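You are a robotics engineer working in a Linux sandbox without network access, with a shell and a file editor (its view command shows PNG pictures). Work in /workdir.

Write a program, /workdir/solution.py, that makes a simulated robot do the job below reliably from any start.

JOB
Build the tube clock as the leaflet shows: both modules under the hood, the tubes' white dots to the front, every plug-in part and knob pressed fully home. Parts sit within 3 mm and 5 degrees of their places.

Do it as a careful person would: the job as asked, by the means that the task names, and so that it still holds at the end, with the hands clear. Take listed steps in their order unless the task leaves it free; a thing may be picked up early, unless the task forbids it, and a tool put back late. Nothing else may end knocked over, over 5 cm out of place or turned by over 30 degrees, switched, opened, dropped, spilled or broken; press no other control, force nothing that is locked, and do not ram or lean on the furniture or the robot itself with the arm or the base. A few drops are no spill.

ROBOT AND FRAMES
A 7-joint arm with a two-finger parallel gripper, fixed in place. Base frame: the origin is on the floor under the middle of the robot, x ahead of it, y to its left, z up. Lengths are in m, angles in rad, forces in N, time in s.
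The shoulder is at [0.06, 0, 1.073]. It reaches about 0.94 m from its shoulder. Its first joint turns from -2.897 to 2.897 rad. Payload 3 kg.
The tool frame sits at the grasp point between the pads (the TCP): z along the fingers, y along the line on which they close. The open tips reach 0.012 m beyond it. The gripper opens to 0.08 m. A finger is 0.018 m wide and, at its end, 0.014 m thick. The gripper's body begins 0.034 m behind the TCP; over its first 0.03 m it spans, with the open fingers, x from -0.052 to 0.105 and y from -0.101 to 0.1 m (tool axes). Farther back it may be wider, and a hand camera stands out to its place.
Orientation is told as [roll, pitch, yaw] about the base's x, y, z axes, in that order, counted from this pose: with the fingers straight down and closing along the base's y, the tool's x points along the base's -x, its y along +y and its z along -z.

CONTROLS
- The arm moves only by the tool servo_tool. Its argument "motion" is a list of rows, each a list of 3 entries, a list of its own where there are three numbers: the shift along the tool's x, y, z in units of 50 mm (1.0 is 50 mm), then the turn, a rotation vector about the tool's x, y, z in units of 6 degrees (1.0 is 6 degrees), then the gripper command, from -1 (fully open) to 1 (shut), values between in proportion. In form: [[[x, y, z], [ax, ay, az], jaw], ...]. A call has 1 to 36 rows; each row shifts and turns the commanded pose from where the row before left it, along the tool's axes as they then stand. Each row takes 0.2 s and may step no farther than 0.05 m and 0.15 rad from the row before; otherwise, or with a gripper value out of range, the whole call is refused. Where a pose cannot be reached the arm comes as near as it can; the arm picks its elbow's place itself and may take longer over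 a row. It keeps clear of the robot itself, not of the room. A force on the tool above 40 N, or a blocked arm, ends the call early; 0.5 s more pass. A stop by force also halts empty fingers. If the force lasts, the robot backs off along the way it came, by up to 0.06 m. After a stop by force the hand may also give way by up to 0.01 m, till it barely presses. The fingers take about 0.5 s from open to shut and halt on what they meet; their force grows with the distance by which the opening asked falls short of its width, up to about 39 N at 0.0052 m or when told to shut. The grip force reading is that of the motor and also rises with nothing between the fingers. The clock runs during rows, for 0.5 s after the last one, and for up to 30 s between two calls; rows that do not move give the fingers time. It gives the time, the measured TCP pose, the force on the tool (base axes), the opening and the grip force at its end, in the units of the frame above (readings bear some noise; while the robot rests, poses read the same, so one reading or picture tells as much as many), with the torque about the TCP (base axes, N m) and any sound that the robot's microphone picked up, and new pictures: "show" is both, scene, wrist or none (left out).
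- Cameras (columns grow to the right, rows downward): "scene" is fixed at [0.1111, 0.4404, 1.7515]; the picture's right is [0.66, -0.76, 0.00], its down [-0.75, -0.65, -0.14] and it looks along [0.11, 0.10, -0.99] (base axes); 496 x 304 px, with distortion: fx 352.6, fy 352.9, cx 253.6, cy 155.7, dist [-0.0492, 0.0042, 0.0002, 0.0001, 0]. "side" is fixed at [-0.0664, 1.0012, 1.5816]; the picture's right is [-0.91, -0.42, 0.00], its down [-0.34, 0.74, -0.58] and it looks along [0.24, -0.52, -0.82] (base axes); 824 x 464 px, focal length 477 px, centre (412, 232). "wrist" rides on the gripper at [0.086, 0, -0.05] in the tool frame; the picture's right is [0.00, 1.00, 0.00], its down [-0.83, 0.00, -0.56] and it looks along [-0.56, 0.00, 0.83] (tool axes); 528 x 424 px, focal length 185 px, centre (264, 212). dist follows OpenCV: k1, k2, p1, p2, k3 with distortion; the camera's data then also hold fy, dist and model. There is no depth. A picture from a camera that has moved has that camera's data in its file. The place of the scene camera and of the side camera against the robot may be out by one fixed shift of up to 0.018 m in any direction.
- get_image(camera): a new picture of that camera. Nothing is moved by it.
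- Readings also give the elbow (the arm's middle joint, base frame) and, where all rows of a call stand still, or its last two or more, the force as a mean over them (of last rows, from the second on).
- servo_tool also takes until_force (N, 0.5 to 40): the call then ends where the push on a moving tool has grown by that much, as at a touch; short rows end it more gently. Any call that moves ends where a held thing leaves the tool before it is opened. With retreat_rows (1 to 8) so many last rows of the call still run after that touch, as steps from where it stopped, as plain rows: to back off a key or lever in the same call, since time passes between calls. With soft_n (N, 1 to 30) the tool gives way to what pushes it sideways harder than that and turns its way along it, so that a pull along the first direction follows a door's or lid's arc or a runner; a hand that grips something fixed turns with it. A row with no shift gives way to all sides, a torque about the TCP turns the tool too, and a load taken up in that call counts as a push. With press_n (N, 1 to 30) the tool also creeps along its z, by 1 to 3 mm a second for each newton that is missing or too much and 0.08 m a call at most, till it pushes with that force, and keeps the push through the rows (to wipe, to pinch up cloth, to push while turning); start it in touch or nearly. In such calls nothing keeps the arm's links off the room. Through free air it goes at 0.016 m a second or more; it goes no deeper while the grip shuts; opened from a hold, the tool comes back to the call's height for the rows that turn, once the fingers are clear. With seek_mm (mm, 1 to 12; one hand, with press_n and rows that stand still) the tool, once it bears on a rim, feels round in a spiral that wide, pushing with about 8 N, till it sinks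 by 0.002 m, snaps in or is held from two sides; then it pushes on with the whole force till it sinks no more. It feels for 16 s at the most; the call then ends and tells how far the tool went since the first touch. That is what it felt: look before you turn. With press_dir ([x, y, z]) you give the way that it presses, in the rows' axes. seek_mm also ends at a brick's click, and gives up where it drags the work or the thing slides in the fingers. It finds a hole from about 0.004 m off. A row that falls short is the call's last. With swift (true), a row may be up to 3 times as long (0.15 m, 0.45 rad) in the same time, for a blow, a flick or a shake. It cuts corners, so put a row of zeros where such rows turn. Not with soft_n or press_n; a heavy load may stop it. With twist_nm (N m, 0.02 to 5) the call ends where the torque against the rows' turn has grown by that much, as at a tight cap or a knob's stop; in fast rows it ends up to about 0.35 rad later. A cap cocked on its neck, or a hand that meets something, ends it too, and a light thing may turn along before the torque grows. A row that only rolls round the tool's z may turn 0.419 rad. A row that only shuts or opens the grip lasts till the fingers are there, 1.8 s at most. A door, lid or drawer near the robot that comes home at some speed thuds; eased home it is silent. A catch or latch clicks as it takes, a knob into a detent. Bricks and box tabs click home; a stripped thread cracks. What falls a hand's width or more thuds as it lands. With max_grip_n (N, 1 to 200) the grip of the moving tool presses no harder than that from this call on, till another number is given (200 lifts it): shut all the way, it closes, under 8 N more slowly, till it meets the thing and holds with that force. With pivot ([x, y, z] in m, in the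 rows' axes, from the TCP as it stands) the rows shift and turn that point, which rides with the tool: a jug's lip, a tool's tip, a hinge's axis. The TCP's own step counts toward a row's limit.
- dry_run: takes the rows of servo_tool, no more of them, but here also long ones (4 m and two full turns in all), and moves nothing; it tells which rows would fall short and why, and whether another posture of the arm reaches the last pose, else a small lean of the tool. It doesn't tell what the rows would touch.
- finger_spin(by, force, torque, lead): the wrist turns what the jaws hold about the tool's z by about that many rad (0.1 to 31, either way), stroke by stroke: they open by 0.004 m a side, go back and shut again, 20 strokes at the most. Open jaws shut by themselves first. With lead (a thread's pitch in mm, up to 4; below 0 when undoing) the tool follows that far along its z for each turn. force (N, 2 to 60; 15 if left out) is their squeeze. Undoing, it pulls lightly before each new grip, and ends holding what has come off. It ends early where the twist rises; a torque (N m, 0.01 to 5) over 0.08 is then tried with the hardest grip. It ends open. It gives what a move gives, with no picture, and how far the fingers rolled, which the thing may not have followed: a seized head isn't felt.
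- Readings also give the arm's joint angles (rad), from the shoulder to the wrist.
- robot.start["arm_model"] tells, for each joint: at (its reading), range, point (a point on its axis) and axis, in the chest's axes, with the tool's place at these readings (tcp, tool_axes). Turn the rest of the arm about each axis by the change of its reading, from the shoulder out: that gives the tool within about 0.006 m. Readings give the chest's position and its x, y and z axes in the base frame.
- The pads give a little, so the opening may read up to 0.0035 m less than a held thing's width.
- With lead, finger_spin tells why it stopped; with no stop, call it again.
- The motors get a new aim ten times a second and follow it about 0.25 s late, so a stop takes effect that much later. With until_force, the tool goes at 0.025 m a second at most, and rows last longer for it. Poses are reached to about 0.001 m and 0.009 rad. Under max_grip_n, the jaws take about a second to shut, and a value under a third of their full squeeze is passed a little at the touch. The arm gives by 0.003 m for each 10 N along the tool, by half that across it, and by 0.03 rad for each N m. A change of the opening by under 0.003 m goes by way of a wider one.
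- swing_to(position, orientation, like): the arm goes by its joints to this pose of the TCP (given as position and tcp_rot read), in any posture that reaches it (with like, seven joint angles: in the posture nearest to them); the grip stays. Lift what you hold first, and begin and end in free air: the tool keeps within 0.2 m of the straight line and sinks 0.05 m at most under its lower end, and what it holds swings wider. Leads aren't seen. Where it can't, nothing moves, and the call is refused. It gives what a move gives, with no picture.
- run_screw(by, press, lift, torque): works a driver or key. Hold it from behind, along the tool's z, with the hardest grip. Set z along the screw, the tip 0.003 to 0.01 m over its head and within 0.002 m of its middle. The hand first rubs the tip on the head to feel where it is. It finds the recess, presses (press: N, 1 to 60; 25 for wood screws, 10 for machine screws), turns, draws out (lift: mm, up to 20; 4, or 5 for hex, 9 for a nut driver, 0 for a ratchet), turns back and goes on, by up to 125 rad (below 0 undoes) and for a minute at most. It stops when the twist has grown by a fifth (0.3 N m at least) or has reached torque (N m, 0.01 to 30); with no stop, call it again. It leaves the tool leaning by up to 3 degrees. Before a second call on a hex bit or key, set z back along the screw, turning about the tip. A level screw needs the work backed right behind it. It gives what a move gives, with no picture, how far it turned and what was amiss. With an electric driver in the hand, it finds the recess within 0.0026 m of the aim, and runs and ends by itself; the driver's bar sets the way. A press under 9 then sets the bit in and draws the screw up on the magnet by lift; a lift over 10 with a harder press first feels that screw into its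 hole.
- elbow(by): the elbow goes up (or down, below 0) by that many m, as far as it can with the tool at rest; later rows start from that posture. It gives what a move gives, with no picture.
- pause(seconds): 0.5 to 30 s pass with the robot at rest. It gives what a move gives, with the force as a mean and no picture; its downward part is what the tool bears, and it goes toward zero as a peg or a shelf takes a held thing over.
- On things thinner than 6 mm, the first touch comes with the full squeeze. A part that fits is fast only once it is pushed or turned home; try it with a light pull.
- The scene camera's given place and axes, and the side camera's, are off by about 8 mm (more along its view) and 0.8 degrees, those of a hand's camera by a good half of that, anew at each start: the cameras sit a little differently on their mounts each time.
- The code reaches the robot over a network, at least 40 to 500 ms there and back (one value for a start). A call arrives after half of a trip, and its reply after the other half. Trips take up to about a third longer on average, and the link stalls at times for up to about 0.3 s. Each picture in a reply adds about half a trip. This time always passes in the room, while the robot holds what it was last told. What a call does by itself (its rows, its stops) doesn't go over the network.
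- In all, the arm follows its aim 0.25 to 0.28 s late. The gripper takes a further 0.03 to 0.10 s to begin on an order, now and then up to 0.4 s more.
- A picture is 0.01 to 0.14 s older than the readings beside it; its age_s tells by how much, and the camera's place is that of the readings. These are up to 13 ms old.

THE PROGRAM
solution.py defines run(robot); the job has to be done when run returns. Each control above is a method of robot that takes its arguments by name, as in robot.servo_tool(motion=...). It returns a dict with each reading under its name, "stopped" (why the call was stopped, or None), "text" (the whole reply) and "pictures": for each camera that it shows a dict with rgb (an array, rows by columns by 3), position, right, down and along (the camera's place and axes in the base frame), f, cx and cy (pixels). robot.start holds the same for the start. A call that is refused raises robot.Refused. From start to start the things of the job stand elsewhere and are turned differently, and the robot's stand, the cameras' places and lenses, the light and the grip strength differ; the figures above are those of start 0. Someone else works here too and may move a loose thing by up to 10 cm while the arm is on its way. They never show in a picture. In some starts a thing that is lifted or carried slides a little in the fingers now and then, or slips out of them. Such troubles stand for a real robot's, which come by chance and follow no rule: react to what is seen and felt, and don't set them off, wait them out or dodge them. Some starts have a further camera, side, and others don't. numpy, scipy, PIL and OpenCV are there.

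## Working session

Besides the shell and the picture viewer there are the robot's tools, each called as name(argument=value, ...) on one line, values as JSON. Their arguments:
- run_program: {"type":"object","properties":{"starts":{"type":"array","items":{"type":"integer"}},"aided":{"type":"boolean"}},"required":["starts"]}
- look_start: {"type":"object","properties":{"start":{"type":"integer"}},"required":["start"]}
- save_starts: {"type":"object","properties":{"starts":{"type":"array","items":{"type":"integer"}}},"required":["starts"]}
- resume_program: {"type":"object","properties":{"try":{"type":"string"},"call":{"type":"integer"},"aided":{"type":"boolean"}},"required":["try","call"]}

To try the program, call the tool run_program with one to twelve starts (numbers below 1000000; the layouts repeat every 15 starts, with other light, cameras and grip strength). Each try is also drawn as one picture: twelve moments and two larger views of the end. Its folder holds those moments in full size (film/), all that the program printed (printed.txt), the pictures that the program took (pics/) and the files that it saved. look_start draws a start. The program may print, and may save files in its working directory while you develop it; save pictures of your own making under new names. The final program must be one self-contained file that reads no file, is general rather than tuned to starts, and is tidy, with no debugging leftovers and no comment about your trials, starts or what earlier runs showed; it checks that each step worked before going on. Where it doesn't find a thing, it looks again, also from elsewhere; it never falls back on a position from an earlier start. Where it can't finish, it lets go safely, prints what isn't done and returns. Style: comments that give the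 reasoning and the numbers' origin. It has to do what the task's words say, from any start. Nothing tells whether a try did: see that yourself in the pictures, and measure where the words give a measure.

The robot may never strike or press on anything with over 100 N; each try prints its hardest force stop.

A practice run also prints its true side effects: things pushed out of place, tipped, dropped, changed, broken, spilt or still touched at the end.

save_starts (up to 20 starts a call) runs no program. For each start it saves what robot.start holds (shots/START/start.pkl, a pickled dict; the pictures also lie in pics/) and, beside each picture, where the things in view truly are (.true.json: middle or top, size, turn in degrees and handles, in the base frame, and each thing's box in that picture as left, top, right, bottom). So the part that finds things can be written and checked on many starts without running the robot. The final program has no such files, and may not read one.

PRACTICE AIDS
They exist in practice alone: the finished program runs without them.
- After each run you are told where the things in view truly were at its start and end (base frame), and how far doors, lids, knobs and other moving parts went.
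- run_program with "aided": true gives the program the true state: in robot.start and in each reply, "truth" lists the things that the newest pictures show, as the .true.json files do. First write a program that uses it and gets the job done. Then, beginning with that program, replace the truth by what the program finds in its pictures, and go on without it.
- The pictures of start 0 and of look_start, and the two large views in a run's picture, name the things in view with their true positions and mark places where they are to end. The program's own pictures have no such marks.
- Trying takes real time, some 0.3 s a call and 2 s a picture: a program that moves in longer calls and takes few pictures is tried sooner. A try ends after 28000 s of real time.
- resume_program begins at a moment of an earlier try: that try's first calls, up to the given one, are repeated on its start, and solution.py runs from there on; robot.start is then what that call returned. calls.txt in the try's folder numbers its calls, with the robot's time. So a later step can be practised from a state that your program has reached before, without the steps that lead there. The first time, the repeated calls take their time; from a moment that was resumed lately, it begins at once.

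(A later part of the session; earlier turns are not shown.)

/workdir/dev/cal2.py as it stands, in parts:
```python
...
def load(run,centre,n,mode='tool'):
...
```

```bash
cd /workdir && cat src/30_vision.py
```

```text
# ---------------------------------------------------------------------------
# Vision: pictures are compared with what the models would look like.
# ---------------------------------------------------------------------------

RANDOM = np.random.default_rng(0)


def camera_pose(picture):
    left, _, right = np.linalg.svd(np.c_[picture["right"], picture["down"], picture["along"]])
    return pose(left @ right, np.asarray(picture["position"]) * 1000)


class View:
    """One picture with its camera; hand holds the gripper's pieces that are in the way."""

    def __init__(self, picture, tool=None, hand=()):
        self.focal = np.array([picture["f"], picture.get("fy", picture["f"])])
        # The given centre counts from the picture's corner, array indices from a pixel's middle.
        self.centre = np.array([picture["cx"], picture["cy"]]) - 0.5
        self.lens = np.array([[self.focal[0], 0, self.centre[0]], [0, self.focal[1], self.centre[1]], [0, 0, 1]])
        self.rgb = picture["rgb"].astype(np.float32)
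        if "dist" in picture:
            self.rgb = cv2.undistort(self.rgb, self.lens, np.array(picture["dist"], float))
        self.size = np.array(self.rgb.shape[1::-1])
        self.pose = camera_pose(picture)
        self.tool, self.hand = tool, list(hand)
        self.gain = np.full(3, 0.85, np.float32)

    @property
    def eye(self):
        return self.pose[:3, 3]

    def project(self, points):
        local = (points - self.eye) @ self.pose[:3, :3]
        return local[..., :2] / np.maximum(local[..., 2:], 1.0) * self.focal + self.centre

    def rays(self, pixels):
        flat = (pixels - self.centre) / self.focal
        return unit(np.c_[flat, np.ones(len(flat))]) @ self.pose[:3, :3].T

    def contains(self, pixels, border=2):
        return ((pixels >= border) & (pixels <= self.size - 1 - border)).all(axis=-1)

    def grid(self, step):
        return np.stack(np.meshgrid(*(np.arange(step / 2 - 0.5, n, step) for n in self.size)), axis=-1)

    def sample(self, pixels):
        x, y = np.moveaxis(pixels.astype(np.float32), -1, 0)
        return cv2.remap(self.rgb, x, y, cv2.INTER_LINEAR, borderMode=cv2.BORDER_REPLICATE)

    def trace(self, pixels, things):
        """Depth, thing number, solid number, paint number and normal at some pixels."""
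        rays = self.rays(pixels)
        depth, normal = np.full(len(rays), np.inf), np.zeros((len(rays), 3))
        owner, solid, paint = np.full((3, len(rays)), -1)
        for i, thing in enumerate(list(things) + self.hand):
            shape, rotation = thing.kind.looks, thing.pose[:3, :3]
            near = passing(self.eye, rays, apply(thing.pose, shape.middle), shape.radius)
            if len(near):
                reach, number, facing = shape.cast(apply(inverse(thing.pose), self.eye), rays[near] @ rotation)
                first = reach < depth[near]
                near = near[first]
                depth[near], owner[near], solid[near] = reach[first], i, number[first]
                paint[near] = thing.kind.paints[number[first]]
                normal[near] = facing[first] @ rotation.T
        return depth, owner, solid, paint, normal

    def balance(self, things):
        """Take the light's colour and the exposure from the mat and the table."""
        grid = self.grid(12).reshape(-1, 2)
        paint, normal = self.trace(grid, things)[3:]
        seen = self.sample(grid[None])[0]
        for names in (["mat"], ["mat", "table"]):
            plain = np.isin(paint, [PAINT_NUMBER[name] for name in names]) & (normal[:, 2] > 0.9)
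            if plain.sum() >= 40:
                self.gain = np.median(seen[plain] / shade(paint[plain], normal[plain]), axis=0)
                return


def shade(paint, normal):
    """The colour of paints on faces with these normals. The light comes from above."""
    up = np.clip(normal[..., 2:], -0.5, 1)
    return PAINT_SIDE[paint] + (PAINT_TOP[paint] - PAINT_SIDE[paint]) * up


class Evidence:
    """For each pixel of a view: how much better a paint explains it than the known things do."""

    def __init__(self, view, things):
        self.view = view
        grid = view.grid(2)
        depth, _, _, paint, normal = view.trace(grid.reshape(-1, 2), things)

        def full(values):
            image = values.reshape(*grid.shape[:2], -1).astype(np.float32)
            return cv2.resize(image, None, fx=2, fy=2)[:view.size[1], :view.size[0]]

        self.depth = full(np.minimum(depth, 5000))
        self.seen = self.tone(cv2.GaussianBlur(view.rgb, (0, 0), 0.6))
        # Shadows darken what is known by much more than anything brightens it.
        odd = self.mismatch(self.tone(full(shade(paint, normal)) * view.gain), 0.6, 0.25)
        self.odd = np.where(full(paint < 0) > 0, 0.5, odd)
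        self.free = np.ones_like(self.odd)
        self.fits = {}

    def tone(self, colour):
        """Logarithms make light a sum; the offset keeps grain in dark colours from counting much."""
        return np.log(np.minimum(colour, 255) + 20 * self.view.gain).astype(np.float32)

    def mismatch(self, expected, darker, brighter):
        """0 for the expected colour, near 1 for one that is off in hue or by more than the light's leeway."""
        change = self.seen - expected
        light = change.mean(axis=2)
        hue = ((change - light[..., None]) ** 2).sum(axis=2) / 0.13 ** 2
        return 1 - np.exp(-hue - (light / np.where(light < 0, darker, brighter)) ** 4)

    def favour(self, paint):
        if paint not in self.fits:
            shades = self.tone(np.linspace(PAINT_SIDE[paint], PAINT_TOP[paint], 3) * self.view.gain)
            self.fits[paint] = np.min([self.mismatch(tone, 0.45, 0.45) for tone in shades], axis=0)
        # A pixel that is not the background's speaks for a part even where its paint is off.
        return (self.odd * 1.15 - 0.15 - self.fits[paint] * 0.85) * self.free

    def explain(self, thing):
        """Keep the pixels of a thing that has been found from speaking for another."""
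        outline = cv2.convexHull(np.round(self.view.project(apply(thing.pose, thing.kind.body.points))).astype(np.int32))
        cv2.fillConvexPoly(self.free, outline, 0)

    def locate(self, scaled):
        """Pixel numbers of points given as column, row and 1, times depth; and whether they are in sight."""
        depth = np.maximum(scaled[2], 1)
        x, y = scaled[0] / depth, scaled[1] / depth
        width, height = self.view.size
        inside = (x > 0) & (x < width - 1) & (y > 0) & (y < height - 1) & (depth > 20)
        index = np.where(inside, np.rint(y) * width + np.rint(x), 0).astype(np.int32)
        stretch = 1 + ((x - self.view.centre[0]) ** 2 + (y - self.view.centre[1]) ** 2) / self.view.focal[0] ** 2
        return index, inside & (depth * np.sqrt(stretch) < self.depth.ravel()[index] + 4)

    @property
    def projection(self):
        return self.view.lens @ inverse(self.view.pose)[:3]


class Scorer:
    """Rates poses of one kind of thing by the colours that its surface would cover in the pictures."""

    def __init__(self, kind, evidences, count=200):
        points, self.normals, paints, self.areas = kind.skin(count)
        self.kind, self.evidences = kind, evidences
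        self.points = np.c_[points, np.ones(len(points))].T.astype(np.float32)
        self.heights = (points * self.normals).sum(axis=1)
        used, self.layer = np.unique(paints, return_inverse=True)
        self.favours = [np.array([evidence.favour(paint).ravel() for paint in used]) for evidence in evidences]

    def rate(self, poses):
        """For each pose, the area (mm2) that speaks for it less that against it, and the area in sight."""
        merit, sight = np.zeros((2, len(poses)))
        for evidence, favour in zip(self.evidences, self.favours):
            eye = np.einsum("nij,ni->nj", poses[:, :3, :3], evidence.view.eye - poses[:, :3, 3])
            facing = (eye @ self.normals.T - self.heights) / np.linalg.norm(eye, axis=1)[:, None]
            index, seen = evidence.locate((evidence.projection @ poses).astype(np.float32).swapaxes(0, 1) @ self.points)
            area = np.maximum(facing, 0) * self.areas * seen
            merit += (area * favour[self.layer, index]).sum(axis=1)
            sight += area.sum(axis=1)
        return merit, sight

    def quality(self, place):
        """Near 1 where the thing is, near -1 where it is not, near 0 out of sight."""
        merit, sight = self.rate(place[None])
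        return merit[0] / (sight[0] + 50)

    def climb(self, poses, spread, rounds=7, keep=24, brood=14):
        """The best pose: the best guesses are kept and varied, less in each round.

        spread gives the first variation as shifts (mm) and turns (degrees) along the base's axes.
        """
        middle = self.kind.body.middle
        for scale in np.geomspace(1, 0.12, rounds):
            poses = poses[np.argsort(-self.rate(poses)[0])[:keep]]
            young = np.repeat(poses, brood, axis=0)
            change = RANDOM.normal(size=(len(young), 6)) * spread * scale
            # Half of the variations keep the lean, since most things rest on a flat face.
            change[::2, 3:5] = 0
            centres = young[:, :3, :3] @ middle + young[:, :3, 3] + change[:, :3]
            turns = Rotation.from_rotvec(change[:, 3:], degrees=True).as_matrix() @ young[:, :3, :3]
            poses = np.concatenate([poses, poses_at(turns, middle, centres)])
        return poses[self.rate(poses)[0].argmax()]


def poses_at(rotations, point, places):
    """Poses with these rotations that bring a point of the thing to these places."""
    poses = np.tile(np.eye(4), (len(rotations), 1, 1))
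    poses[:, :3, :3], poses[:, :3, 3] = rotations, places - rotations @ point
    return poses


def yaws(degrees):
    return Rotation.from_rotvec(np.outer(degrees, UP), degrees=True).as_matrix()


def resting(kind, count):
    """Random orientations of a part: a third upright, a third on a face of its hull, a third anyhow."""
    hull, third = kind.hull, count // 3
    normals = hull.surface(1.5)[1]
    down = np.vstack([np.tile(-UP, (third, 1)), normals[RANDOM.integers(len(normals), size=third)],
                      unit(RANDOM.normal(size=(count - 2 * third, 3)))])
    axis = unit(np.cross(down, -UP) + [1e-6, 0, 0])
    tipped = Rotation.from_rotvec(axis * np.arccos(np.clip(-down[:, 2:], -1, 1))).as_matrix()
    return yaws(RANDOM.uniform(0, 360, count)) @ tipped


class Edges:
    """Points on a thing's visible edges, and where one picture shows each of them."""

    def __init__(self, view, thing, things, reach):
        self.view, self.thing = view, thing
        self.spread(things)
        self.target, self.weight = np.zeros((0, 2)), np.zeros(0)
        if len(self.points):
            self.search(reach)

    def spread(self, things):
        """Choose the points: on outlines and creases, unhidden, with unlike colours on their sides."""
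        view, thing, shape = self.view, self.thing, self.thing.kind.looks
        facing = np.einsum("eki,ei->ek", shape.sides,
                           apply(inverse(thing.pose), view.eye) - shape.ends[:, 0]) > 0
        crease = (shape.sides[:, 0] * shape.sides[:, 1]).sum(axis=1) < 0.8
        drawn = (facing[:, 0] != facing[:, 1]) | (facing.all(axis=1) & crease)
        ends, owner = shape.ends[drawn], shape.owner[drawn]
        length = np.linalg.norm(ends[:, 1] - ends[:, 0], axis=1)
        distance = np.linalg.norm(apply(thing.pose, ends.mean(axis=1)) - view.eye, axis=1)
        # A point every 2 pixels, but no more than 60 on one edge.
        count = np.minimum(length * view.focal[0] / np.maximum(distance, 60) / 2, 60)
        mark = np.arange(0.5, count.sum())
        edge = np.searchsorted(np.cumsum(count), mark)
        share = (np.cumsum(count)[edge] - mark) / count[edge]
        along = unit(ends[edge, 1] - ends[edge, 0])
        points = ends[edge, 0] + along * (share * length[edge])[:, None]
        pixels = view.project(apply(thing.pose, points))
        tangent = view.project(apply(thing.pose, points + 0.2 * along)) - pixels
        keep = view.contains(pixels, 5) & (np.linalg.norm(tangent, axis=1) > 0.02)
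        points, pixels, owner = points[keep], pixels[keep], owner[edge][keep]
        across = unit(tangent[keep]) @ np.array([[0, 1], [-1, 0]])

        steps = np.array([-1.4, -0.15, 0.15, 1.4])
        probes = pixels[:, None] + steps[:, None] * across[:, None]
        depth, hit, solid, paint, normal = (column.reshape(len(points), 4, *column.shape[1:])
                                            for column in view.trace(probes.reshape(-1, 2), things))
        own = (hit == things.index(thing)) & (solid == owner[:, None])
        own &= np.abs(depth - np.linalg.norm(apply(thing.pose, points) - view.eye, axis=1)[:, None]) < 4
        colour = np.minimum(shade(paint, normal) * view.gain, 255)
        step = colour[:, 2] - colour[:, 1]
        wide = colour[:, 3] - colour[:, 0]
        # Where a second edge lies within a pixel and a half, the two blur into one.
        alone = np.linalg.norm(wide - step, axis=1) < 0.6 * np.linalg.norm(step, axis=1)
        keep = (own[:, 1:3].any(axis=1) & alone & (paint >= 0).all(axis=1) & (hit < len(things)).all(axis=1)
                & (np.linalg.norm(step, axis=1) > 14 * view.gain.mean()))
        self.points, self.pixels, self.across = points[keep], pixels[keep], across[keep]
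        self.step, self.owner = step[keep], owner[keep]

    def search(self, reach):
        """Look across each edge, reach pixels either way, for the expected change of colour."""
        offsets = np.arange(-reach - 1.5, reach + 1.75, 0.5)
        line = self.pixels[:, None] + offsets[:, None] * self.across[:, None]
        beside = 0.8 * self.across[:, None, ::-1] * [1, -1]
        profile = sum(self.view.sample(line + k * beside) for k in (-1, 0, 1)) / 3
        change = profile[:, 4:] - profile[:, :-4]
        offsets = offsets[2:-2]
        rise = (change * unit(self.step)[:, None]).sum(axis=2)
        likeness = np.clip(rise / (np.linalg.norm(change, axis=2) + 3), 0, 1)
        expected = np.linalg.norm(self.step, axis=1)
        inner = rise[:, 1:-1]
        peak = (inner >= rise[:, :-2]) & (inner > rise[:, 2:])
        merit = (np.minimum(inner, 1.2 * expected[:, None]) * likeness[:, 1:-1] ** 2 * peak
                 * np.exp(-0.5 * (offsets[1:-1] / reach) ** 2))
        best, rows = merit.argmax(axis=1) + 1, np.arange(len(merit))
        before, top, after = (rise[rows, best + k] for k in (-1, 0, 1))
        vertex = 0.25 * (before - after) / np.minimum(before - 2 * top + after, -1e-6)
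        self.target = self.pixels + (offsets[best] + np.clip(vertex, -0.25, 0.25))[:, None] * self.across
        found = merit.max(axis=1) > np.maximum(0.15 * expected, 5)
        # Grain moves a faint edge more than a strong one.
        self.weight = found / (0.25 + 5 / np.maximum(top, 1))

    def misfit(self):
        """Pixels from the model's edges, as they lie now, to those seen."""
        return ((self.view.project(apply(self.thing.pose, self.points)) - self.target) * self.across).sum(axis=1)


def adjust(views, subjects, things, place, spread, reaches):
    """Find the numbers at which place(numbers) makes the subjects' edges match the pictures.

    spread is how far each number is believed to be from zero beforehand. Gives the numbers
    and the share of the edge points that are found within a pixel.
    """
    spread = np.asarray(spread, float)
    numbers = np.zeros(len(spread))
    for reach in reaches:
        place(numbers)
        edges = [Edges(view, subject, things, reach) for view in views for subject in subjects]
        # Neighbouring points share their errors; about four of them count as one.
        weight = np.concatenate([e.weight for e in edges]) / 2
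        if np.count_nonzero(weight) < 8:
            return numbers, 0.0

        def misfit(trial):
            place(trial)
            return np.concatenate([e.misfit() for e in edges])

        error = misfit(numbers)
        slope = np.array([misfit(numbers + 0.01 * row) - error for row in np.eye(len(spread))]).T / 0.01
        change = np.zeros(len(spread))
        for tolerance in np.geomspace(reach, max(0.4, reach / 5), 5):
            trust = weight ** 2 / (1 + ((error + slope @ change) / tolerance) ** 2) ** 2
            change = -np.linalg.solve((slope.T * trust) @ slope + np.diag(spread ** -2),
                                      (slope.T * trust) @ error + numbers / spread ** 2)
        numbers = numbers + change
    return numbers, float(np.mean((np.abs(misfit(numbers)) < 1) & (weight > 0)))
```

```bash
cd /workdir && cat src/40_arm.py src/50_bench.py src/60_eyes.py
```

```text
# ---------------------------------------------------------------------------
# The arm
# ---------------------------------------------------------------------------

DOWN = pose(np.diag([-1.0, 1.0, -1.0]))  # the tool at orientation zero
STILL = [0.0, 0.0, 0.0]


def tool_pose(reply):
    rotation = Rotation.from_euler("xyz", reply["tcp_rot"]).as_matrix()
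    return pose(rotation, np.array(reply["position"]) * 1000) @ DOWN


def tool_at(place, yaw, tilt=0):
    """A tool pose: the camera looks along the heading yaw, and a tilt above 0 raises it."""
    return shift(*place) @ turn("z", yaw) @ turn("y", tilt) @ DOWN


def raised(tool, height):
    return moved(tool, UP * height)


class Setback(Exception):
    """A step did not go as planned."""


class Kinematics:
    """The arm's own model of its joints, to tell beforehand how it would follow a path."""

    def __init__(self, start):
        model = start["arm_model"]
        chest = pose(np.array(start["chest axes"]).T, np.array(start["chest position"]) * 1000)
        # Joints stay 0.1 rad from their ends, and the elbow 0.3 rad from straight, which it is at 0.47.
        self.zero, self.limits = np.array(model["at"]), np.array(model["range"]) + [0.1, -0.1]
        self.limits[3, 0] = 0.77
        self.points = apply(chest, np.array(model["point"]) * 1000)
        self.axes = unit(np.array(model["axis"]) @ chest[:3, :3].T)
        self.tool = chest @ pose(np.array(model["tool_axes"]).T, np.array(model["tcp"]) * 1000)
        self.cross = np.cross(np.eye(3)[None], self.axes[:, None])

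    def forward(self, joints):
        """The tool's pose, and a point on each joint's axis with that axis."""
        angle = (joints - self.zero)[:, None, None]
        links = np.tile(np.eye(4), (7, 1, 1))
        links[:, :3, :3] += np.sin(angle) * self.cross + (1 - np.cos(angle)) * self.cross @ self.cross
        links[:, :3, 3] = self.points - (links[:, :3, :3] @ self.points[..., None])[..., 0]
        for i in range(1, 7):
            links[i] = links[i - 1] @ links[i]
        points = (links[:, :3, :3] @ self.points[..., None])[..., 0] + links[:, :3, 3]
        return links[6] @ self.tool, points, (links[:, :3, :3] @ self.axes[..., None])[..., 0]

    def solve(self, joints, goal, steps=10):
        """The joint angles at a pose, by the least motion from these; None if there are none near."""
        free = np.ones(7)
        for _ in range(steps):
            tool, points, axes = self.forward(joints)
            # Metres and radians are weighed against each other by a lever of 0.3 m.
            error = np.r_[(goal[:3, 3] - tool[:3, 3]) / 1000,
                          0.3 * cv2.Rodrigues(goal[:3, :3] @ tool[:3, :3].T)[0].ravel()]
            size = np.linalg.norm(error)
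            if size < 0.0005:
                return joints
            jacobian = np.vstack([np.cross(axes, (tool[:3, 3] - points) / 1000).T, 0.3 * axes.T]) * free
            wish = joints + jacobian.T @ np.linalg.solve(jacobian @ jacobian.T + 3e-4 * np.eye(6),
                                                         error * min(1, 0.12 / size))
            joints = np.clip(wish, *self.limits.T)
            free *= joints == wish
        return None

    def posture(self, goal):
        """Joint angles with the elbow up at which the tool has this pose, or None."""
        offset = goal[:3, 3] - self.points[0]
        # Shoulder a little forward, elbow bent, hand down, facing the goal; the last joint sets the yaw.
        joints = np.array([np.arctan2(offset[1], offset[0]), 0.3, 0, 1.9, 0, 1.0, 0])
        rest = self.forward(joints)[0][:3, :3].T @ goal[:3, :3]
        low = self.limits[6].mean() - np.pi
        joints[6] = (np.arctan2(rest[1, 0] - rest[0, 1], rest[0, 0] + rest[1, 1]) - low) % (2 * np.pi) + low
        return self.solve(joints, goal, 20)

    def follow(self, joints, path):
        """The joint angles at each pose of a path, or None if it takes a joint to its end."""
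        found = []
        for goal in path:
            joints = self.solve(joints, goal)
            if joints is None or (joints[:, None] == self.limits).any():
                return None
            found.append(joints)
        return found


class Arm:
    """The robot's controls in mm and poses. Rows count from the commanded pose, kept here as aim."""

    def __init__(self, robot):
        self.robot, self.kinematics = robot, Kinematics(robot.start)
        self.heard = ""
        self.read(robot.start)
        self.aim, self.jaw = self.pose, max(1 - self.gap / 40, -1)

    def read(self, reply):
        self.reply, self.pose = reply, tool_pose(reply)
        self.joints = np.array(reply["joint angles"])
        self.gap = reply["finger_gap"] * 1000
        self.force = np.array(reply.get("mean force", reply["contact_force"]))
        self.heard += f" {reply.get('heard') or ''}"

    def swing(self, goal, joints):
        """Go to a pose with all joints turning evenly."""
        orientation = Rotation.from_matrix((goal @ DOWN)[:3, :3]).as_euler("xyz")
        try:
            self.read(self.robot.swing_to(position=(goal[:3, 3] / 1000).tolist(),
                                          orientation=orientation.tolist(), like=joints.tolist()))
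        except self.robot.Refused as refusal:
            raise Setback(f"a swing was refused: {refusal}") from None
        self.aim = goal
        if self.reply["stopped"] or apart(self.pose, goal)[0] > 5:
            self.aim = self.pose
            raise Setback(f"a swing fell short: {self.reply['stopped']}")

    def move(self, path, step=15.0, rest=0, **options):
        """Go through poses in rows of step mm at most, then stand for some rows. True if not stopped."""
        rows, last = [], self.aim
        for goal in path:
            distance, angle = apart(last, goal)
            count = max(1, int(np.ceil(max(distance / step, angle / 8) - 1e-6)))
            poses = [blend(last, goal, i / count) for i in range(count + 1)]
            for before, after in zip(poses, poses[1:]):
                six = untwist(inverse(before) @ after)
                rows.append((after, [(six[:3] / 50).tolist(), (six[3:] / 6).tolist(), self.jaw]))
            last = goal
        rows += [(last, [STILL, STILL, self.jaw])] * rest
        for first in range(0, len(rows), 36):
            poses, motion = zip(*rows[first:first + 36])
            self.read(self.robot.servo_tool(motion=list(motion), **options))
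            if self.reply["stopped"] or "out of reach" in self.reply["text"]:
                self.aim = self.pose
                return False
            self.aim = poses[-1]
        return True

    def settle(self, goal, within=0.4):
        """Joint friction leaves the tool up to a mm off its aim: correct by the readings."""
        for _ in range(3):
            distance, angle = apart(self.pose, goal)
            if distance < within and angle < 0.5:
                break
            self.aim = blend(self.aim, self.pose, 0.6)
            self.move([goal])

    def grip(self, gap):
        self.jaw = float(np.clip(1 - gap / 40, -1, 1))
        self.move([], rest=2)

# ---------------------------------------------------------------------------
# The bench: where everything is believed to be
# ---------------------------------------------------------------------------

# The mat with a border of table about it, as it shows from afar.
MAT_ON_TABLE = Kind("mat on table", [box(720, 300, (-1, 0), "mat"), box(820, 400, (-2, -1), "table")])


class Blueness(Evidence):
    """Evidence for the mat while the light's colour is not known yet."""

    def favour(self, paint):
        blue = self.seen[..., 2] - self.seen[..., 1]
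        # The mat's paint is about 15 % bluer than the greens and greys that fill most of a picture.
        like = np.exp(-((blue - np.percentile(blue, 35) - 0.15) / 0.07) ** 4)
        # The border has half the mat's area, so an even tint scores nothing.
        return like if paint == PAINT_NUMBER["mat"] else -2 * like


def find_mat(views, shoulder):
    """The mat's pose with its front towards the robot, and how well it fits."""
    evidences = [Blueness(view, []) for view in views]
    scorer, found = Scorer(MAT_ON_TABLE, evidences, 600), []
    for evidence in evidences * 2:
        # Guesses lie on the rays of mat-like pixels, at the heights of a work table.
        pixels = np.argwhere(evidence.favour(PAINT_NUMBER["mat"]) > 0.9)[:, ::-1]
        if len(pixels):
            count, eye = 1000, evidence.view.eye
            rays = evidence.view.rays(RANDOM.choice(pixels, count))
            places = eye + rays * ((RANDOM.uniform(600, 900, count) - eye[2]) / np.minimum(rays[:, 2], -0.1))[:, None]
            places[:, :2] += RANDOM.normal(0, 100, (count, 2))
            guesses = poses_at(yaws(RANDOM.uniform(0, 360, count)), np.zeros(3), places)
            found.append(scorer.climb(guesses, [50, 50, 30, 0, 0, 10], rounds=10, brood=8))
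    if not found:
        return None, 0
    best = found[scorer.rate(np.array(found))[0].argmax()]
    if best[:3, 1] @ (best[:3, 3] - shoulder) < 0:
        best = best @ turn("z", 180)
    return best, scorer.quality(best)


class Bench:
    """All things with their poses. Those that are fitted to the base ride with it."""

    def __init__(self, mat):
        self.table, self.mat, self.holders = (Thing(kind, mat) for kind in (TABLE, MAT, HOLDERS))
        # Until it is seen, the leaflet is taken to stand as near as it could: at the mat's back edge.
        self.leaflet, self.base = Thing(LEAFLET, mat @ shift(0, 245, -10)), Thing(BASE, mat)
        self.loose, self.fitted = [], {}

    @property
    def things(self):
        return [self.table, self.mat, self.holders, self.leaflet, self.base, *self.fitted, *self.loose]

    def without(self, *things):
        return [thing for thing in self.things if thing not in things]

    def put_mat(self, place):
        self.table.pose = self.mat.pose = self.holders.pose = place

    def put_base(self, place):
        self.base.pose = place
        for thing, seat in self.fitted.items():
            thing.pose = place @ seat

    def lacking(self, kind):
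        return KIT[kind] - sum(thing.kind is kind for thing in self.things)


class Obstacles:
    """Tells how near moving things come to some that stand still."""

    ROOMY = 20.0

    def __init__(self, things):
        self.broad = [thing for thing in things if thing.kind.broad]
        clouds = [apply(thing.pose, thing.kind.dots) for thing in things if thing.kind not in (TABLE, MAT)]
        points = np.vstack(clouds + [np.zeros((1, 3))])
        self.points = points[np.argsort(points[:, 2])]

    def gap(self, movers):
        """The least distance, up to ROOMY; below 0 where they overlap."""
        least = self.ROOMY
        for mover in movers:
            corners = apply(mover.pose, mover.kind.body.points)
            for thing in self.broad:
                least = min(least, thing.kind.body.distance(apply(inverse(thing.pose), corners)).min())
            for solid in mover.kind.body.solids:
                corners = apply(mover.pose, solid.points)
                low, high = corners.min(axis=0) - least, corners.max(axis=0) + least
                near = self.points[slice(*np.searchsorted(self.points[:, 2], [low[2], high[2]]))]
                near = near[(near[:, 0] > low[0]) & (near[:, 0] < high[0]) & (near[:, 1] > low[1]) & (near[:, 1] < high[1])]
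                if len(near):
                    least = min(least, solid.distance(apply(inverse(mover.pose), near)).min())
                if least < 0:
                    return least
        return least

    def arm_gap(self, joint_points):
        """The same for the forearm, taken as balls of 105 mm radius from the elbow to the wrist."""
        centres = np.linspace(joint_points[3], joint_points[5], 4)
        near = self.points[np.searchsorted(self.points[:, 2], centres[:, 2].min() - 105 - self.ROOMY):]
        gaps = [thing.kind.body.distance(apply(inverse(thing.pose), centres)).min() for thing in self.broad]
        gaps += [np.linalg.norm(near - centre, axis=1).min() for centre in centres if len(near)]
        return min([self.ROOMY] + [gap - 105 for gap in gaps])


class Pilot:
    """Takes the hand, and what it holds, across the bench without touching anything."""

    def __init__(self, arm, bench):
        self.arm, self.bench, self.kinematics = arm, bench, arm.kinematics
        self.held, self.grasp = None, None  # the part in the hand, and the tool's pose in its frame

    def movers(self, tool):
        load = [Thing(self.held.kind, tool @ inverse(self.grasp))] if self.held else []
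        return hand(tool, self.arm.gap) + load

    def gap_at(self, joints, obstacles):
        tool, points, _ = self.kinematics.forward(joints)
        return min(obstacles.gap(self.movers(tool)), obstacles.arm_gap(points))

    def swing_is_free(self, first, last, obstacles):
        """Whether a swing keeps 15 mm off everything, or as far as its ends do."""
        # A step of 0.03 rad moves the hand by 25 mm at the most.
        count = int(np.abs(last - first).max() / 0.03) + 2
        needed = min(15, self.gap_at(first, obstacles) - 2, self.gap_at(last, obstacles) - 2)
        return all(self.gap_at(joints, obstacles) > needed for joints in np.linspace(first, last, count)[1:-1])

    def above(self, tool, joints, level):
        """The pose straight over this one, at a level over the mat or as near to it as the arm gets."""
        top = self.bench.mat.pose[2, 3] + level
        while tool[2, 3] < top - 10:
            higher = raised(tool, min(40, top - tool[2, 3]))
            found = self.kinematics.solve(joints, higher)
            if found is None:
                break
            tool, joints = higher, found
        return tool, joints

    def travel(self, goal, joints):
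        """Swing to a pose, directly if the way is free, else by way of higher poses."""
        arm, obstacles = self.arm, Obstacles(self.bench.without(self.held))
        for level in (0, 130, 170, 220, 280, 350):
            route = [(arm.aim, arm.joints), self.above(arm.aim, arm.joints, level),
                     self.above(goal, joints, level), (goal, joints)]
            legs = [(first, *last) for (_, first), last in zip(route, route[1:]) if last[1] is not first]
            if all(self.swing_is_free(first, last, obstacles) for first, _, last in legs):
                for _, tool, last in legs:
                    arm.swing(tool, last)
                return
        raise Setback("there is no free way for the hand")

# ---------------------------------------------------------------------------
# Looking
# ---------------------------------------------------------------------------

# Pictures that cover the bench twice: the point looked at (mat's frame), the heading (0 is towards
# the back) and the tool's tilt. The unlike headings and tilts also fix the camera's place on the hand.
SURVEY = [((0, -20), 0, -20), ((-260, 0), 0, 0), ((-270, 20), 110, -10), ((-40, 30), 90, 25),
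          ((0, 50), 180, 0), ((260, 20), 130, 15), ((270, 0), -20, 0)]
FLAT = np.array([1, 1, 0, 0, 0, 1])  # the freedom of a thing that slides on the mat


class Eyes:
    """Takes pictures with the hand's camera and keeps the bench up to date by them."""

    def __init__(self, pilot, start):
        self.pilot, self.arm, self.bench = pilot, pilot.arm, pilot.bench
        self.mount = inverse(tool_pose(start)) @ camera_pose(start["pictures"]["wrist"])

    def snap(self):
        arm = self.arm
        arm.move([], rest=1, show="wrist")
        view = View(arm.reply["pictures"]["wrist"], arm.pose, hand(arm.pose, arm.gap))
        view.pose = arm.pose @ self.mount
        view.balance(self.bench.things)
        return view

    def viewpoint(self, target, yaw, tilt, distance):
        """A free pose, with its joint angles, from which the camera faces a point much as asked."""
        obstacles = Obstacles(self.bench.without(self.pilot.held))
        choices = itertools.product(range(-160, 181, 20), (tilt, tilt - 15, tilt - 30, tilt + 15), (1, 1.25, 1.6))
        for swerve, slant, stretch in sorted(choices, key=lambda c: abs(c[0]) + 1.5 * abs(c[1] - tilt) + 120 * c[2]):
            tool = tool_at((0, 0, 0), yaw + swerve, slant)
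            tool = moved(tool, target - apply(tool @ self.mount, UP * distance * stretch))
            if obstacles.gap(self.pilot.movers(tool)) > 15:
                joints = self.pilot.kinematics.posture(tool)
                if joints is not None and self.pilot.gap_at(joints, obstacles) > 15:
                    return tool, joints
        raise Setback("there is no place to look from")

    def look(self, target, yaw, tilt=0, distance=150):
        self.pilot.travel(*self.viewpoint(target, yaw, tilt, distance))
        return self.snap()

    def sweep(self, swerve=0):
        """The survey's pictures; a swerve takes them from other sides."""
        mat = self.bench.mat.pose
        return [self.look(apply(mat, (*point, 0)), heading(mat[:3, 1]) + yaw + swerve, tilt, 310)
                for point, yaw, tilt in SURVEY]

    def nudge(self, thing, views, spread, reaches=(3, 2, 2)):
        """Fit a thing's edges to the pictures, by shifts and turns about its middle along the base's axes."""
        start, middle = thing.pose, thing.middle
        subjects = [thing] + (list(self.bench.fitted) if thing is self.bench.base else [])

        def place(numbers):
            thing.pose = shift(*middle) @ twist(numbers) @ shift(*-middle) @ start
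            if thing is self.bench.base:
                self.bench.put_base(thing.pose)

        numbers, share = adjust(views, subjects, self.bench.things, place, np.maximum(spread, 1e-3), reaches)
        place(numbers)
        return share

    def slide(self, kind, evidences, xs, ys, yaw, height=0):
        """The best pose for a large thing that lies flat, within bounds in the mat's frame, and its quality."""
        scorer, count = Scorer(kind, evidences, 400), 1000
        places = np.c_[RANDOM.uniform(*xs, count), RANDOM.uniform(*ys, count), np.full(count, height)]
        guesses = self.bench.mat.pose @ poses_at(yaws(RANDOM.uniform(-yaw, yaw, count)), np.zeros(3), places)
        best = scorer.climb(guesses, FLAT * [15, 15, 0, 0, 0, 6], rounds=8, keep=16, brood=8)
        return best, scorer.quality(best)

    def calibrate(self, views):
        """Find the mat, leaflet, base and hood closely, and with them the camera's true place on the hand."""
        bench = self.bench
        mat, mount = bench.mat.pose, self.mount

        def place_mat(numbers):
            bench.put_mat(mat @ twist([*numbers[:3], 0, 0, numbers[3]]))

        place_mat(adjust(views, [bench.mat], [bench.table, bench.mat], place_mat, [40, 40, 30, 3], (28, 16, 8, 5))[0])
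        for view in views:
            view.balance([bench.table, bench.mat])
        evidences = [Evidence(view, [bench.table, bench.mat, bench.holders]) for view in views]
        leaflet, quality = self.slide(LEAFLET, evidences, (-300, 300), (245, 450), 30, -10)
        if quality > 0.2:
            bench.leaflet.pose = leaflet
        base, base_quality = self.slide(BASE, evidences, (-150, 150), (-100, 110), 40)
        hood, hood_quality = self.slide(HOOD, evidences, (-150, 150), (-120, 120), 60)
        if min(base_quality, hood_quality) < 0.2:
            raise Setback("the base or the hood is not in sight")
        bench.loose = [Thing(HOOD, hood)]
        mat = bench.mat.pose
        base, hood = inverse(mat) @ base, inverse(mat) @ hood

        def place(numbers):
            place_mat(numbers)
            bench.put_base(bench.mat.pose @ base @ twist([*numbers[4:6], 0, 0, 0, numbers[6]]))
            bench.loose[0].pose = bench.mat.pose @ hood @ twist([*numbers[7:9], 0, 0, 0, numbers[9]])
            self.mount = mount @ twist(numbers[10:])
            for view in views:
                view.pose = view.tool @ self.mount

        numbers, share = adjust(views, [bench.mat, bench.holders, bench.base, bench.loose[0]], bench.things, place,
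                                [5, 5, 8, 1] + [5, 5, 2] * 2 + [5] * 3 + [1] * 3, (8, 5, 3, 2, 2))
        place(numbers)
        if share < 0.5:
            raise Setback("the pictures do not agree")

    def search(self, kind, evidences, mark, guesses=()):
        """The likeliest pose of a part whose mark is about there."""
        count = 600
        poses = poses_at(resting(kind, count), kind.mark, mark + RANDOM.normal(0, 4, (count, 3)))
        best = Scorer(kind, evidences).climb(np.array([*guesses, *poses]), [4, 4, 4, 14, 14, 25])
        return best

    def spot(self, views):
        """Find the parts that the bench lacks among what the pictures show and nothing known explains."""
        bench = self.bench
        evidences = [Evidence(view, bench.things) for view in views]
        # A grid over the table as far as a part could have been moved or have rolled.
        points = apply(bench.mat.pose, np.mgrid[-480:481:4, -240:270:4, -2:80:7].reshape(3, -1).T)
        points = points[LEAFLET.body.distance(apply(inverse(bench.leaflet.pose), points)) > 12]
        located = [e.locate((e.projection @ np.c_[points, np.ones(len(points))].T).astype(np.float32)) for e in evidences]
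        witnesses = sum(seen.astype(np.float32) for _, seen in located)
        for kind in KIT:
            wanted, found, tried = bench.lacking(kind), [], np.zeros(len(points), bool)
            for _ in range(wanted + 4 if wanted else 0):
                votes = sum(cv2.blur(evidence.favour(kind.mark_paint), (3, 3)).ravel()[index] * seen
                            for evidence, (index, seen) in zip(evidences, located)) / (witnesses + 1)
                mark = points[np.where(tried, -1, votes).argmax()]
                tried |= np.linalg.norm(points - mark, axis=1) < 14
                place = self.search(kind, evidences, mark)
                quality = Scorer(kind, evidences).quality(place)
                print("   ", kind.name, apply(inverse(bench.mat.pose), mark).round(), round(votes.max(), 2), round(quality, 2))
                if quality > 0.3:
                    found.append(Thing(kind, place))
                    for evidence in evidences:
                        evidence.explain(found[-1])
                if len(found) == wanted:
                    break
            bench.loose += found
```

```bash
cd /workdir && for f in dev/core.py dev/off.py dev/collect.py dev/paints.py dev/fake.py dev/t.py dev/pr.sh build.sh summ.py; do echo "#### $f"; cat $f; done
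```

```text
#### dev/core.py
import pickle,sys,glob,time,json
sys.path.insert(0,'/workdir/dev')
from mont import mont
for _f in sorted(glob.glob('/workdir/src/*.py')): exec(compile(open(_f).read(),_f,'exec'))
np.set_printoptions(precision=2,suppress=True,linewidth=160)
def overlay(view,things,subjects,centre,r,s,reach=2,gain=1.0):
    c=np.round(view.project(np.array(centre,float))).astype(int) if len(centre)==3 else np.array(centre)
    rx,ry=(r,r) if np.isscalar(r) else r
    A=np.array([[s,0,-(c[0]-rx)*s],[0,s,-(c[1]-ry)*s]],float)
    im=cv2.warpAffine(np.clip(view.rgb/view.gain*gain,0,255).astype(np.uint8),A,(int(2*rx*s),int(2*ry*s)),flags=cv2.INTER_CUBIC)
    for t in subjects:
        e=Edges(view,t,things,reach)
        if not len(e.points): continue
        m=e.misfit()
        for p,w,d in zip(e.pixels,e.weight,m):
            q=A@np.r_[p,1]; cv2.circle(im,(int(q[0]*16),int(q[1]*16)),int(16*max(.6,s/5)),(0,255,0) if w>0 and abs(d)<.7 else (255,0,0),-1,cv2.LINE_AA,4)
    return im[::-1,::-1].copy()
def ortho(view,M,us,vs,z,s,plane='uv'):
    U,V=np.meshgrid(np.arange(us[0],us[1],1/s),np.arange(vs[1],vs[0],-1/s))
    P=np.dstack([U,V,0*U+z]) if plane=='uv' else np.dstack([U,0*U+z,V]) if plane=='uz' else np.dstack([0*U+z,U,V])
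    px=view.project(apply(M,P)).astype('f4')
    im=np.clip(cv2.remap(view.rgb,px[...,0],px[...,1],cv2.INTER_CUBIC)/view.gain,0,255).astype(np.uint8)
    for u in range(int(np.ceil(us[0]/10))*10,int(us[1]),10):
        x=int(round((u-us[0])*s)); cv2.line(im,(x,0),(x,5),(255,255,0)); cv2.putText(im,str(u),(x-8,16),0,.33,(255,255,0))
    for v in range(int(np.ceil(vs[0]/10))*10,int(vs[1]),10):
        y=int(round((vs[1]-v)*s)); cv2.line(im,(0,y),(5,y),(255,255,0)); cv2.putText(im,str(v),(7,y+3),0,.33,(255,255,0))
    return im
#### dev/off.py
from core import *
class A: pass
def setup(run,cal=True):
    D=pickle.load(open(run+'/log.pkl','rb')); L=D['log']
    bench=Bench(D['mat']); bench.put_base(D['mat']@shift(0,60,0)); eyes=Eyes.__new__(Eyes); eyes.bench=bench; eyes.mount=D['mount']; eyes.pilot=A(); eyes.pilot.held=None
    def view(l):
        v=View(l['pic'],l['T'],hand(l['T'],l['gap'])); v.pose=l['T']@eyes.mount; v.balance(bench.things); return v
    V=[view(l) for l in L[:7]]
    truth=list({(t['name'],tuple(np.round(t['centre'],2))):t for l in L for t in l['truth']}.values())
    if cal: eyes.calibrate(V)
    return D,L,V,eyes,bench,view,truth
def compare(thing,truth):
    key=thing.kind.name.split()[0].replace('mat','board')
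    c=thing.middle if key!='board' else thing.pose[:3,3]
    t=min([t for t in truth if key in t['name']],key=lambda t:np.linalg.norm(np.array(t['centre'])*1000-c))
    yaw=heading(thing.pose[:3,0])
    return f"{key:7s} d{(c-np.array(t['centre'])*1000).round(1)} tilt {lean(thing.pose):.1f}/{t['tilt']} yaw {yaw:.1f}/{t['yaw']}"
#### dev/collect.py
import pickle
def run(robot):
    arm=Arm(robot); views=[View(p) for p in robot.start['pictures'].values()]
    mat,q=find_mat(views,arm.kinematics.points[0]); print('mat',untwist(mat).round(0),q)
    bench=Bench(mat); bench.put_base(mat@shift(0,60,0)); pilot=Pilot(arm,bench); eyes=Eyes(pilot,robot.start)
    log=[]; snap=eyes.snap; truth={}
    def logged():
        v=snap(); log.append(dict(T=arm.pose,gap=arm.gap,pic=arm.reply['pictures']['wrist'],truth=arm.reply['truth'],tag=tag,q=arm.joints))
        for t in arm.reply['truth']: truth[t['name'],tuple(np.round(t['centre'],2))]=t
        return v
    eyes.snap=logged; tag='survey'
    eyes.sweep()
    parts=[t for t in truth.values() if 'clock' not in t['name']]
    for t in parts: bench.loose.append(Thing(TUBE,pose(place=(t['centre'][0]*1000,t['centre'][1]*1000,t['foot_top_z'][1]*1000-68))))
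    bench.loose.append(Thing(HOOD,mat@shift(0,-70,0)))
    odd=[t for t in parts if (t['yaw']!=-45 or t['tilt']) and 'knob' not in t['name']]
    rest=[t for t in parts if t not in odd]
    for t in odd+[rest[RANDOM.integers(len(rest)) if 0 else int(robot.start['position'][0]*1e4)%len(rest)]]:
        tag=t; c=np.array(t['centre'])*1000
        for yaw in (45,135,-30): eyes.look(c,yaw)
    pickle.dump(dict(log=log,mat=mat,mount=eyes.mount),open('log.pkl','wb'))
    print(len(log),'pictures')
#### dev/paints.py
from off import *
KN={'blue':BLUE,'purple':PURPLE,'number':TUBE,'colon':LAMP,'brass':KNOB}
S={}
for run in sys.argv[1:]:
    D,L,V,eyes,bench,view,truth=setup(run); print(run,'mount',untwist(inverse(D['mount'])@eyes.mount))
    W=[view(l) for l in L]
    for t in truth:
        k=KN.get(t['name'].split()[0])
        if k and t['tilt']==0: bench.loose.append(Thing(k,pose(place=np.array(t['centre'])*1000)@turn('z',t['yaw'])@shift(*-k.body.middle)))
    for th in bench.loose[1:]: eyes.nudge(th,W,[1,1,1,0,0,1],(2,2))
    for v in W:
        g=v.grid(1); d,o,so,p,n=v.trace(g.reshape(-1,2),bench.things); lab=(p*4+np.where(n[:,2]>.9,1,np.where(np.abs(n[:,2])<.3,2,0))).reshape(g.shape[:2]).astype('f4')
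        inner=cv2.erode(lab,np.ones((3,3)))==cv2.dilate(lab,np.ones((3,3))); inner&=d.reshape(lab.shape)<420
        for l in np.unique(lab[inner]):
            if l>0 and l%4 and (inner&(lab==l)).sum()>=4: S.setdefault(int(l),[]).append(np.median(v.rgb[inner&(lab==l)],axis=0)/v.gain)
names=list(PAINTS)
for l in sorted(S):
    c=np.array(S[l]); T=np.log(c+20); b=T.mean(1); h=T-b[:,None]
    print(f"{names[l//4]:8s}{['','top','side'][l%4]:5s}",len(c),np.median(c,0).round(),'was',(PAINT_TOP,PAINT_SIDE)[l%4-1][l//4],'light',(np.percentile(b,[5,95])-np.median(b)),'hue',np.percentile(np.linalg.norm(h-np.median(h,0),axis=1),[50,90]))
#### dev/fake.py
# offline stand-in for the robot: kinematics only
from core import *
class Fake:
    class Refused(Exception): pass
    def __init__(s,n):
        s.start=pickle.load(open(f'/workdir/shots/{n}/start.pkl','rb')); s.K=Kinematics(s.start); s.q=np.array(s.start['joint angles']); s.T=tool_pose(s.start); s.gap=.08; s.calls=0; s.t=0
        s.start['truth']=list({(t['name'],tuple(t['centre'])):t for f in glob.glob(f'/workdir/shots/{n}/pics/*.true.json') for t in json.load(open(f))['things']}.values())
    def reply(s):
        s.calls+=1
        return dict(s.start,position=s.T[:3,3]/1000,tcp_rot=Rotation.from_matrix((s.T@DOWN)[:3,:3]).as_euler('xyz'),finger_gap=s.gap,**{'joint angles':s.q})
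    def swing_to(s,position,orientation,like):
        s.T=tool_pose(dict(position=position,tcp_rot=orientation)); s.t+=.9+np.abs(s.q-like).max()/.75; s.q=np.array(like)
        if s.verbose: print('swing',s.T[:3,3].round(),s.q)
        return s.reply()
    verbose=False
    def servo_tool(s,motion,**k):
        for a,b,j in motion:
            s.T=s.T@twist(np.r_[np.array(a)*50,np.array(b)*6]); s.q=s.K.solve(s.q,s.T); s.gap=(1-j)*.04; s.t+=.2
        return s.reply()
#### dev/t.py
from off import *
for run in sys.argv[1:]:
    t=time.time(); D,L,V,eyes,bench,view,truth=setup(run); print(run,time.time()-t,'mount',untwist(inverse(D['mount'])@eyes.mount))
    t=time.time(); eyes.spot(V); print(time.time()-t)
    for th in [bench.mat,bench.leaflet,bench.base]+bench.loose: print(compare(th,truth))
#### dev/pr.sh
#!/bin/bash
d=$(ls -d runs/*/ | tail -1); sed -e 's/the force on the tool changed by as much as was asked; the commanded pose now lies on the row.s line, as far along as the tool got/TOUCH/' -e "s/'mean force: /'mF/" -e 's/  */ /g' $d/printed.txt | cut -c1-${1:-230}
#### build.sh
#!/bin/bash
# ./build.sh [extra dev files]  -> solution.py
cd /workdir; cat src/*.py "$@" > solution.py; python3 -m py_compile solution.py && wc -l solution.py
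#### summ.py
import pickle,json,sys,glob,numpy as np,os
for i in map(int,sys.argv[1:]):
    s=pickle.load(open(f'shots/{i}/start.pkl','rb'))
    seen={}
    for f in sorted(glob.glob(f'shots/{i}/pics/*.true.json')):
        for t in json.load(open(f))['things']:
            seen[(t['name'],tuple(t['centre']))]=t
    h=[t for t in seen.values() if t['name']=='clock hood'][0]
    a=np.radians(h['yaw']); R=np.array([[np.cos(a),np.sin(a)],[-np.sin(a),np.cos(a)]])
    o=np.array(h['centre'][:2])+R.T@[0,0.07]
    out=[]
    for k,t in sorted(seen.items()):
        if t['name'] in('clock hood','clock base','clock board'): continue
        p=R@(np.array(t['centre'][:2])-o)*1000
        if t['yaw']==-45 and t['tilt']==0 and i!=1: continue
        out.append(f"{t['name'].split()[0]}({p[0]:.0f},{p[1]:.0f},{t['centre'][2]*1000-750:.0f} y{t['yaw']+45:.0f} t{t['tilt']})")
    print(i,i%15,o.round(3),h['yaw'],len(s['pictures']),s['position'],' '.join(out))
```

View /workdir/start0/pics/000_side.png

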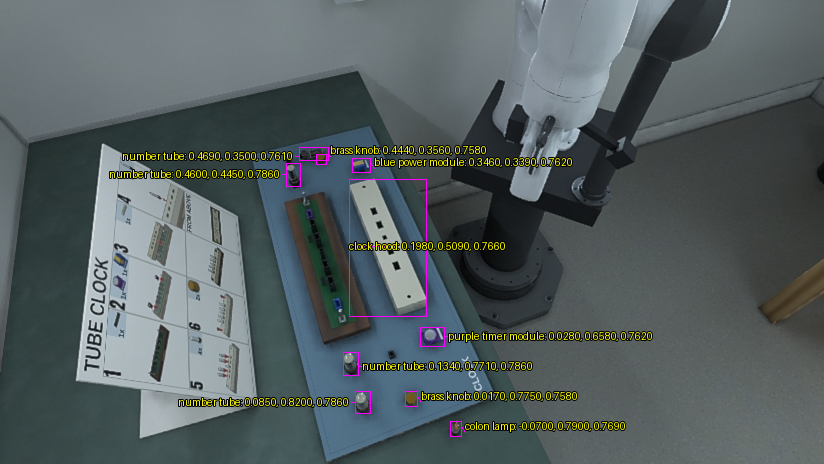

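```bash
cd /workdir && python3 summ.py 0 1 2 3 4 5 6 7 8 9 10 11 12 13 14 15 16 19 23 30 34 && cat dev/mont.py && cd dev && cat > t2.py <<'E'
from off import *
D=pickle.load(open('/workdir/runs/012_start19/log.pkl','rb')); L=D['log']
print(len(L),[l['tag'] if l['tag']=='survey' else l['tag']['name'] for l in L])
ims=[l['pic']['rgb'][::-1,::-1] for l in L[:6]]
cv2.imwrite('/workdir/pics/a.png',np.vstack([np.hstack(ims[:3]),np.hstack(ims[3:])])[...,::-1])
E
OMP_NUM_THREADS=1 python3 t2.py
```

```text
0 0 [0.247 0.558] -45.0 3 [-0.0492, 0.4977, 1.0929] brass(-316,-10,8 y18 t0) brass(282,-4,8 y-58 t0) colon(-388,-61,19 y25 t0) number(304,9,11 y199 t93)
1 1 [0.318 0.417] -45.0 3 [0.373, 0.4157, 1.0398] blue(225,-86,12 y0 t0) brass(-300,-21,8 y0 t0) brass(270,-21,8 y0 t0) clock(118,325,123 y10 t0) colon(-296,15,29 y-44 t0) number(-300,70,36 y0 t0) number(-230,69,36 y0 t0) number(230,69,36 y0 t0) number(300,70,36 y0 t0) purple(-225,-86,12 y0 t0)
2 2 [0.247 0.558] -45.0 3 [0.3481, 0.4384, 1.098] brass(-317,-30,8 y-24 t0) brass(256,-22,8 y115 t0) colon(-110,146,29 y-131 t0)
3 3 [0.318 0.417] -45.0 3 [0.2318, 0.476, 1.0573] brass(283,-5,8 y92 t0) colon(42,134,29 y-108 t0) number(-294,88,34 y-123 t0) number(-247,88,34 y63 t0) number(290,88,34 y165 t0)
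4 4 [0.282 0.523] -45.0 3 [0.1032, 0.4366, 1.0205] blue(208,-73,10 y92 t30) brass(254,0,8 y40 t0) colon(-258,17,29 y53 t0) number(187,64,24 y200 t58) number(256,131,11 y76 t93) purple(-222,-54,10 y52 t30)
5 5 [0.318 0.558] -45.0 3 [-0.0991, 0.4199, 1.0331] brass(255,-28,8 y43 t0) colon(-266,-142,29 y-82 t0) number(293,124,11 y10 t93)
6 6 [0.247 0.558] -45.0 3 [0.3585, 0.327, 1.0428] brass(252,-6,8 y173 t0) colon(-48,129,29 y-120 t0) number(-212,87,34 y116 t0)
7 7 [0.282 0.381] -45.0 3 [0.2321, 0.3363, 1.0021] brass(-314,-25,8 y31 t0) clock(66,342,123 y1 t0) colon(-105,144,29 y51 t0)
8 8 [0.212 0.523] -45.0 3 [0.0781, 0.5074, 1.0461] blue(233,-65,10 y-104 t30) brass(-305,-13,8 y9 t0) colon(-194,3,29 y186 t0) number(-298,129,11 y-9 t93) purple(-243,-57,10 y-38 t30)
9 9 [0.318 0.487] -45.0 3 [-0.1135, 0.4697, 1.0954] blue(208,-52,10 y-5 t30) colon(-43,-137,29 y-108 t0) purple(-208,-74,11 y70 t9)
10 10 [0.318 0.487] -45.0 3 [0.2084, 0.3325, 1.0731] brass(258,-31,8 y-48 t0) colon(-301,-69,29 y-18 t0) number(281,16,11 y-16 t93)
11 11 [0.282 0.593] -45.0 3 [-0.0129, 0.4611, 1.0484] colon(-289,-75,29 y-84 t0)
12 12 [0.318 0.417] -45.0 3 [0.4017, 0.2719, 1.0266] colon(-52,-127,29 y-44 t0) number(250,89,11 y71 t93) purple(-240,-65,10 y-122 t0)
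13 13 [0.388 0.487] -45.0 3 [0.2186, 0.5035, 1.0603] blue(238,-89,13 y88 t8) colon(-173,-11,29 y83 t0) number(-250,102,11 y-58 t93)
14 14 [0.212 0.452] -45.0 3 [0.3569, 0.4309, 1.058] clock(40,330,123 y-8 t0) colon(-272,129,29 y49 t0) number(319,13,11 y13 t93)
15 0 [0.247 0.558] -45.0 3 [0.2048, 0.3255, 1.0216] brass(-316,-10,8 y18 t0) brass(282,-4,8 y-58 t0) colon(-388,-61,19 y25 t0) number(304,9,11 y199 t93)
16 1 [0.318 0.417] -45.0 3 [0.0848, 0.4035, 1.011] colon(-296,15,29 y-44 t0)
19 4 [0.282 0.523] -45.0 3 [0.2075, 0.431, 1.0555] blue(208,-73,10 y92 t30) brass(254,0,8 y40 t0) colon(-258,17,29 y53 t0) number(187,64,24 y200 t58) number(256,131,11 y76 t93) purple(-222,-54,10 y52 t30)
23 8 [0.212 0.523] -45.0 3 [-0.1945, 0.4818, 1.0658] blue(233,-65,10 y-104 t30) brass(-305,-13,8 y9 t0) colon(-194,3,29 y186 t0) number(-298,129,11 y-9 t93) purple(-243,-57,10 y-38 t30)
30 0 [0.247 0.558] -45.0 3 [0.3781, 0.4128, 1.0468] brass(-316,-10,8 y18 t0) brass(282,-4,8 y-58 t0) clock(-15,320,123 y-4 t0) colon(-388,-61,19 y25 t0) number(304,9,11 y199 t93)
34 4 [0.282 0.523] -45.0 3 [0.3785, 0.3059, 1.0629] blue(208,-73,10 y92 t30) brass(254,0,8 y40 t0) colon(-258,17,29 y53 t0) number(187,64,24 y200 t58) number(256,131,11 y76 t93) purple(-222,-54,10 y52 t30)
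import pickle,sys,numpy as np,cv2
def mont(ims,cols,scale=1,name='pics/a.png'):
    ims=[cv2.resize(i,None,fx=scale,fy=scale,interpolation=cv2.INTER_CUBIC) if scale!=1 else i for i in ims]
    h=max(i.shape[0] for i in ims); w=max(i.shape[1] for i in ims)
    rows=(len(ims)+cols-1)//cols
    W=np.zeros((rows*h,cols*w,3),np.uint8)
    for k,i in enumerate(ims): W[k//cols*h:k//cols*h+i.shape[0],k%cols*w:k%cols*w+i.shape[1]]=i
    cv2.imwrite(name,W[...,::-1])
if __name__=='__main__':
    L=pickle.load(open(sys.argv[1],'rb'))
    mont([L[int(i)]['pic']['rgb'] for i in sys.argv[4:]],int(sys.argv[2]),float(sys.argv[3]))
25 ['survey', 'survey', 'survey', 'survey', 'survey', 'survey', 'survey', 'blue power module', 'blue power module', 'blue power module', 'purple timer module', 'purple timer module', 'purple timer module', 'number tube', 'number tube', 'number tube', 'number tube', 'number tube', 'number tube', 'colon lamp', 'colon lamp', 'colon lamp', 'brass knob', 'brass knob', 'brass knob']
```

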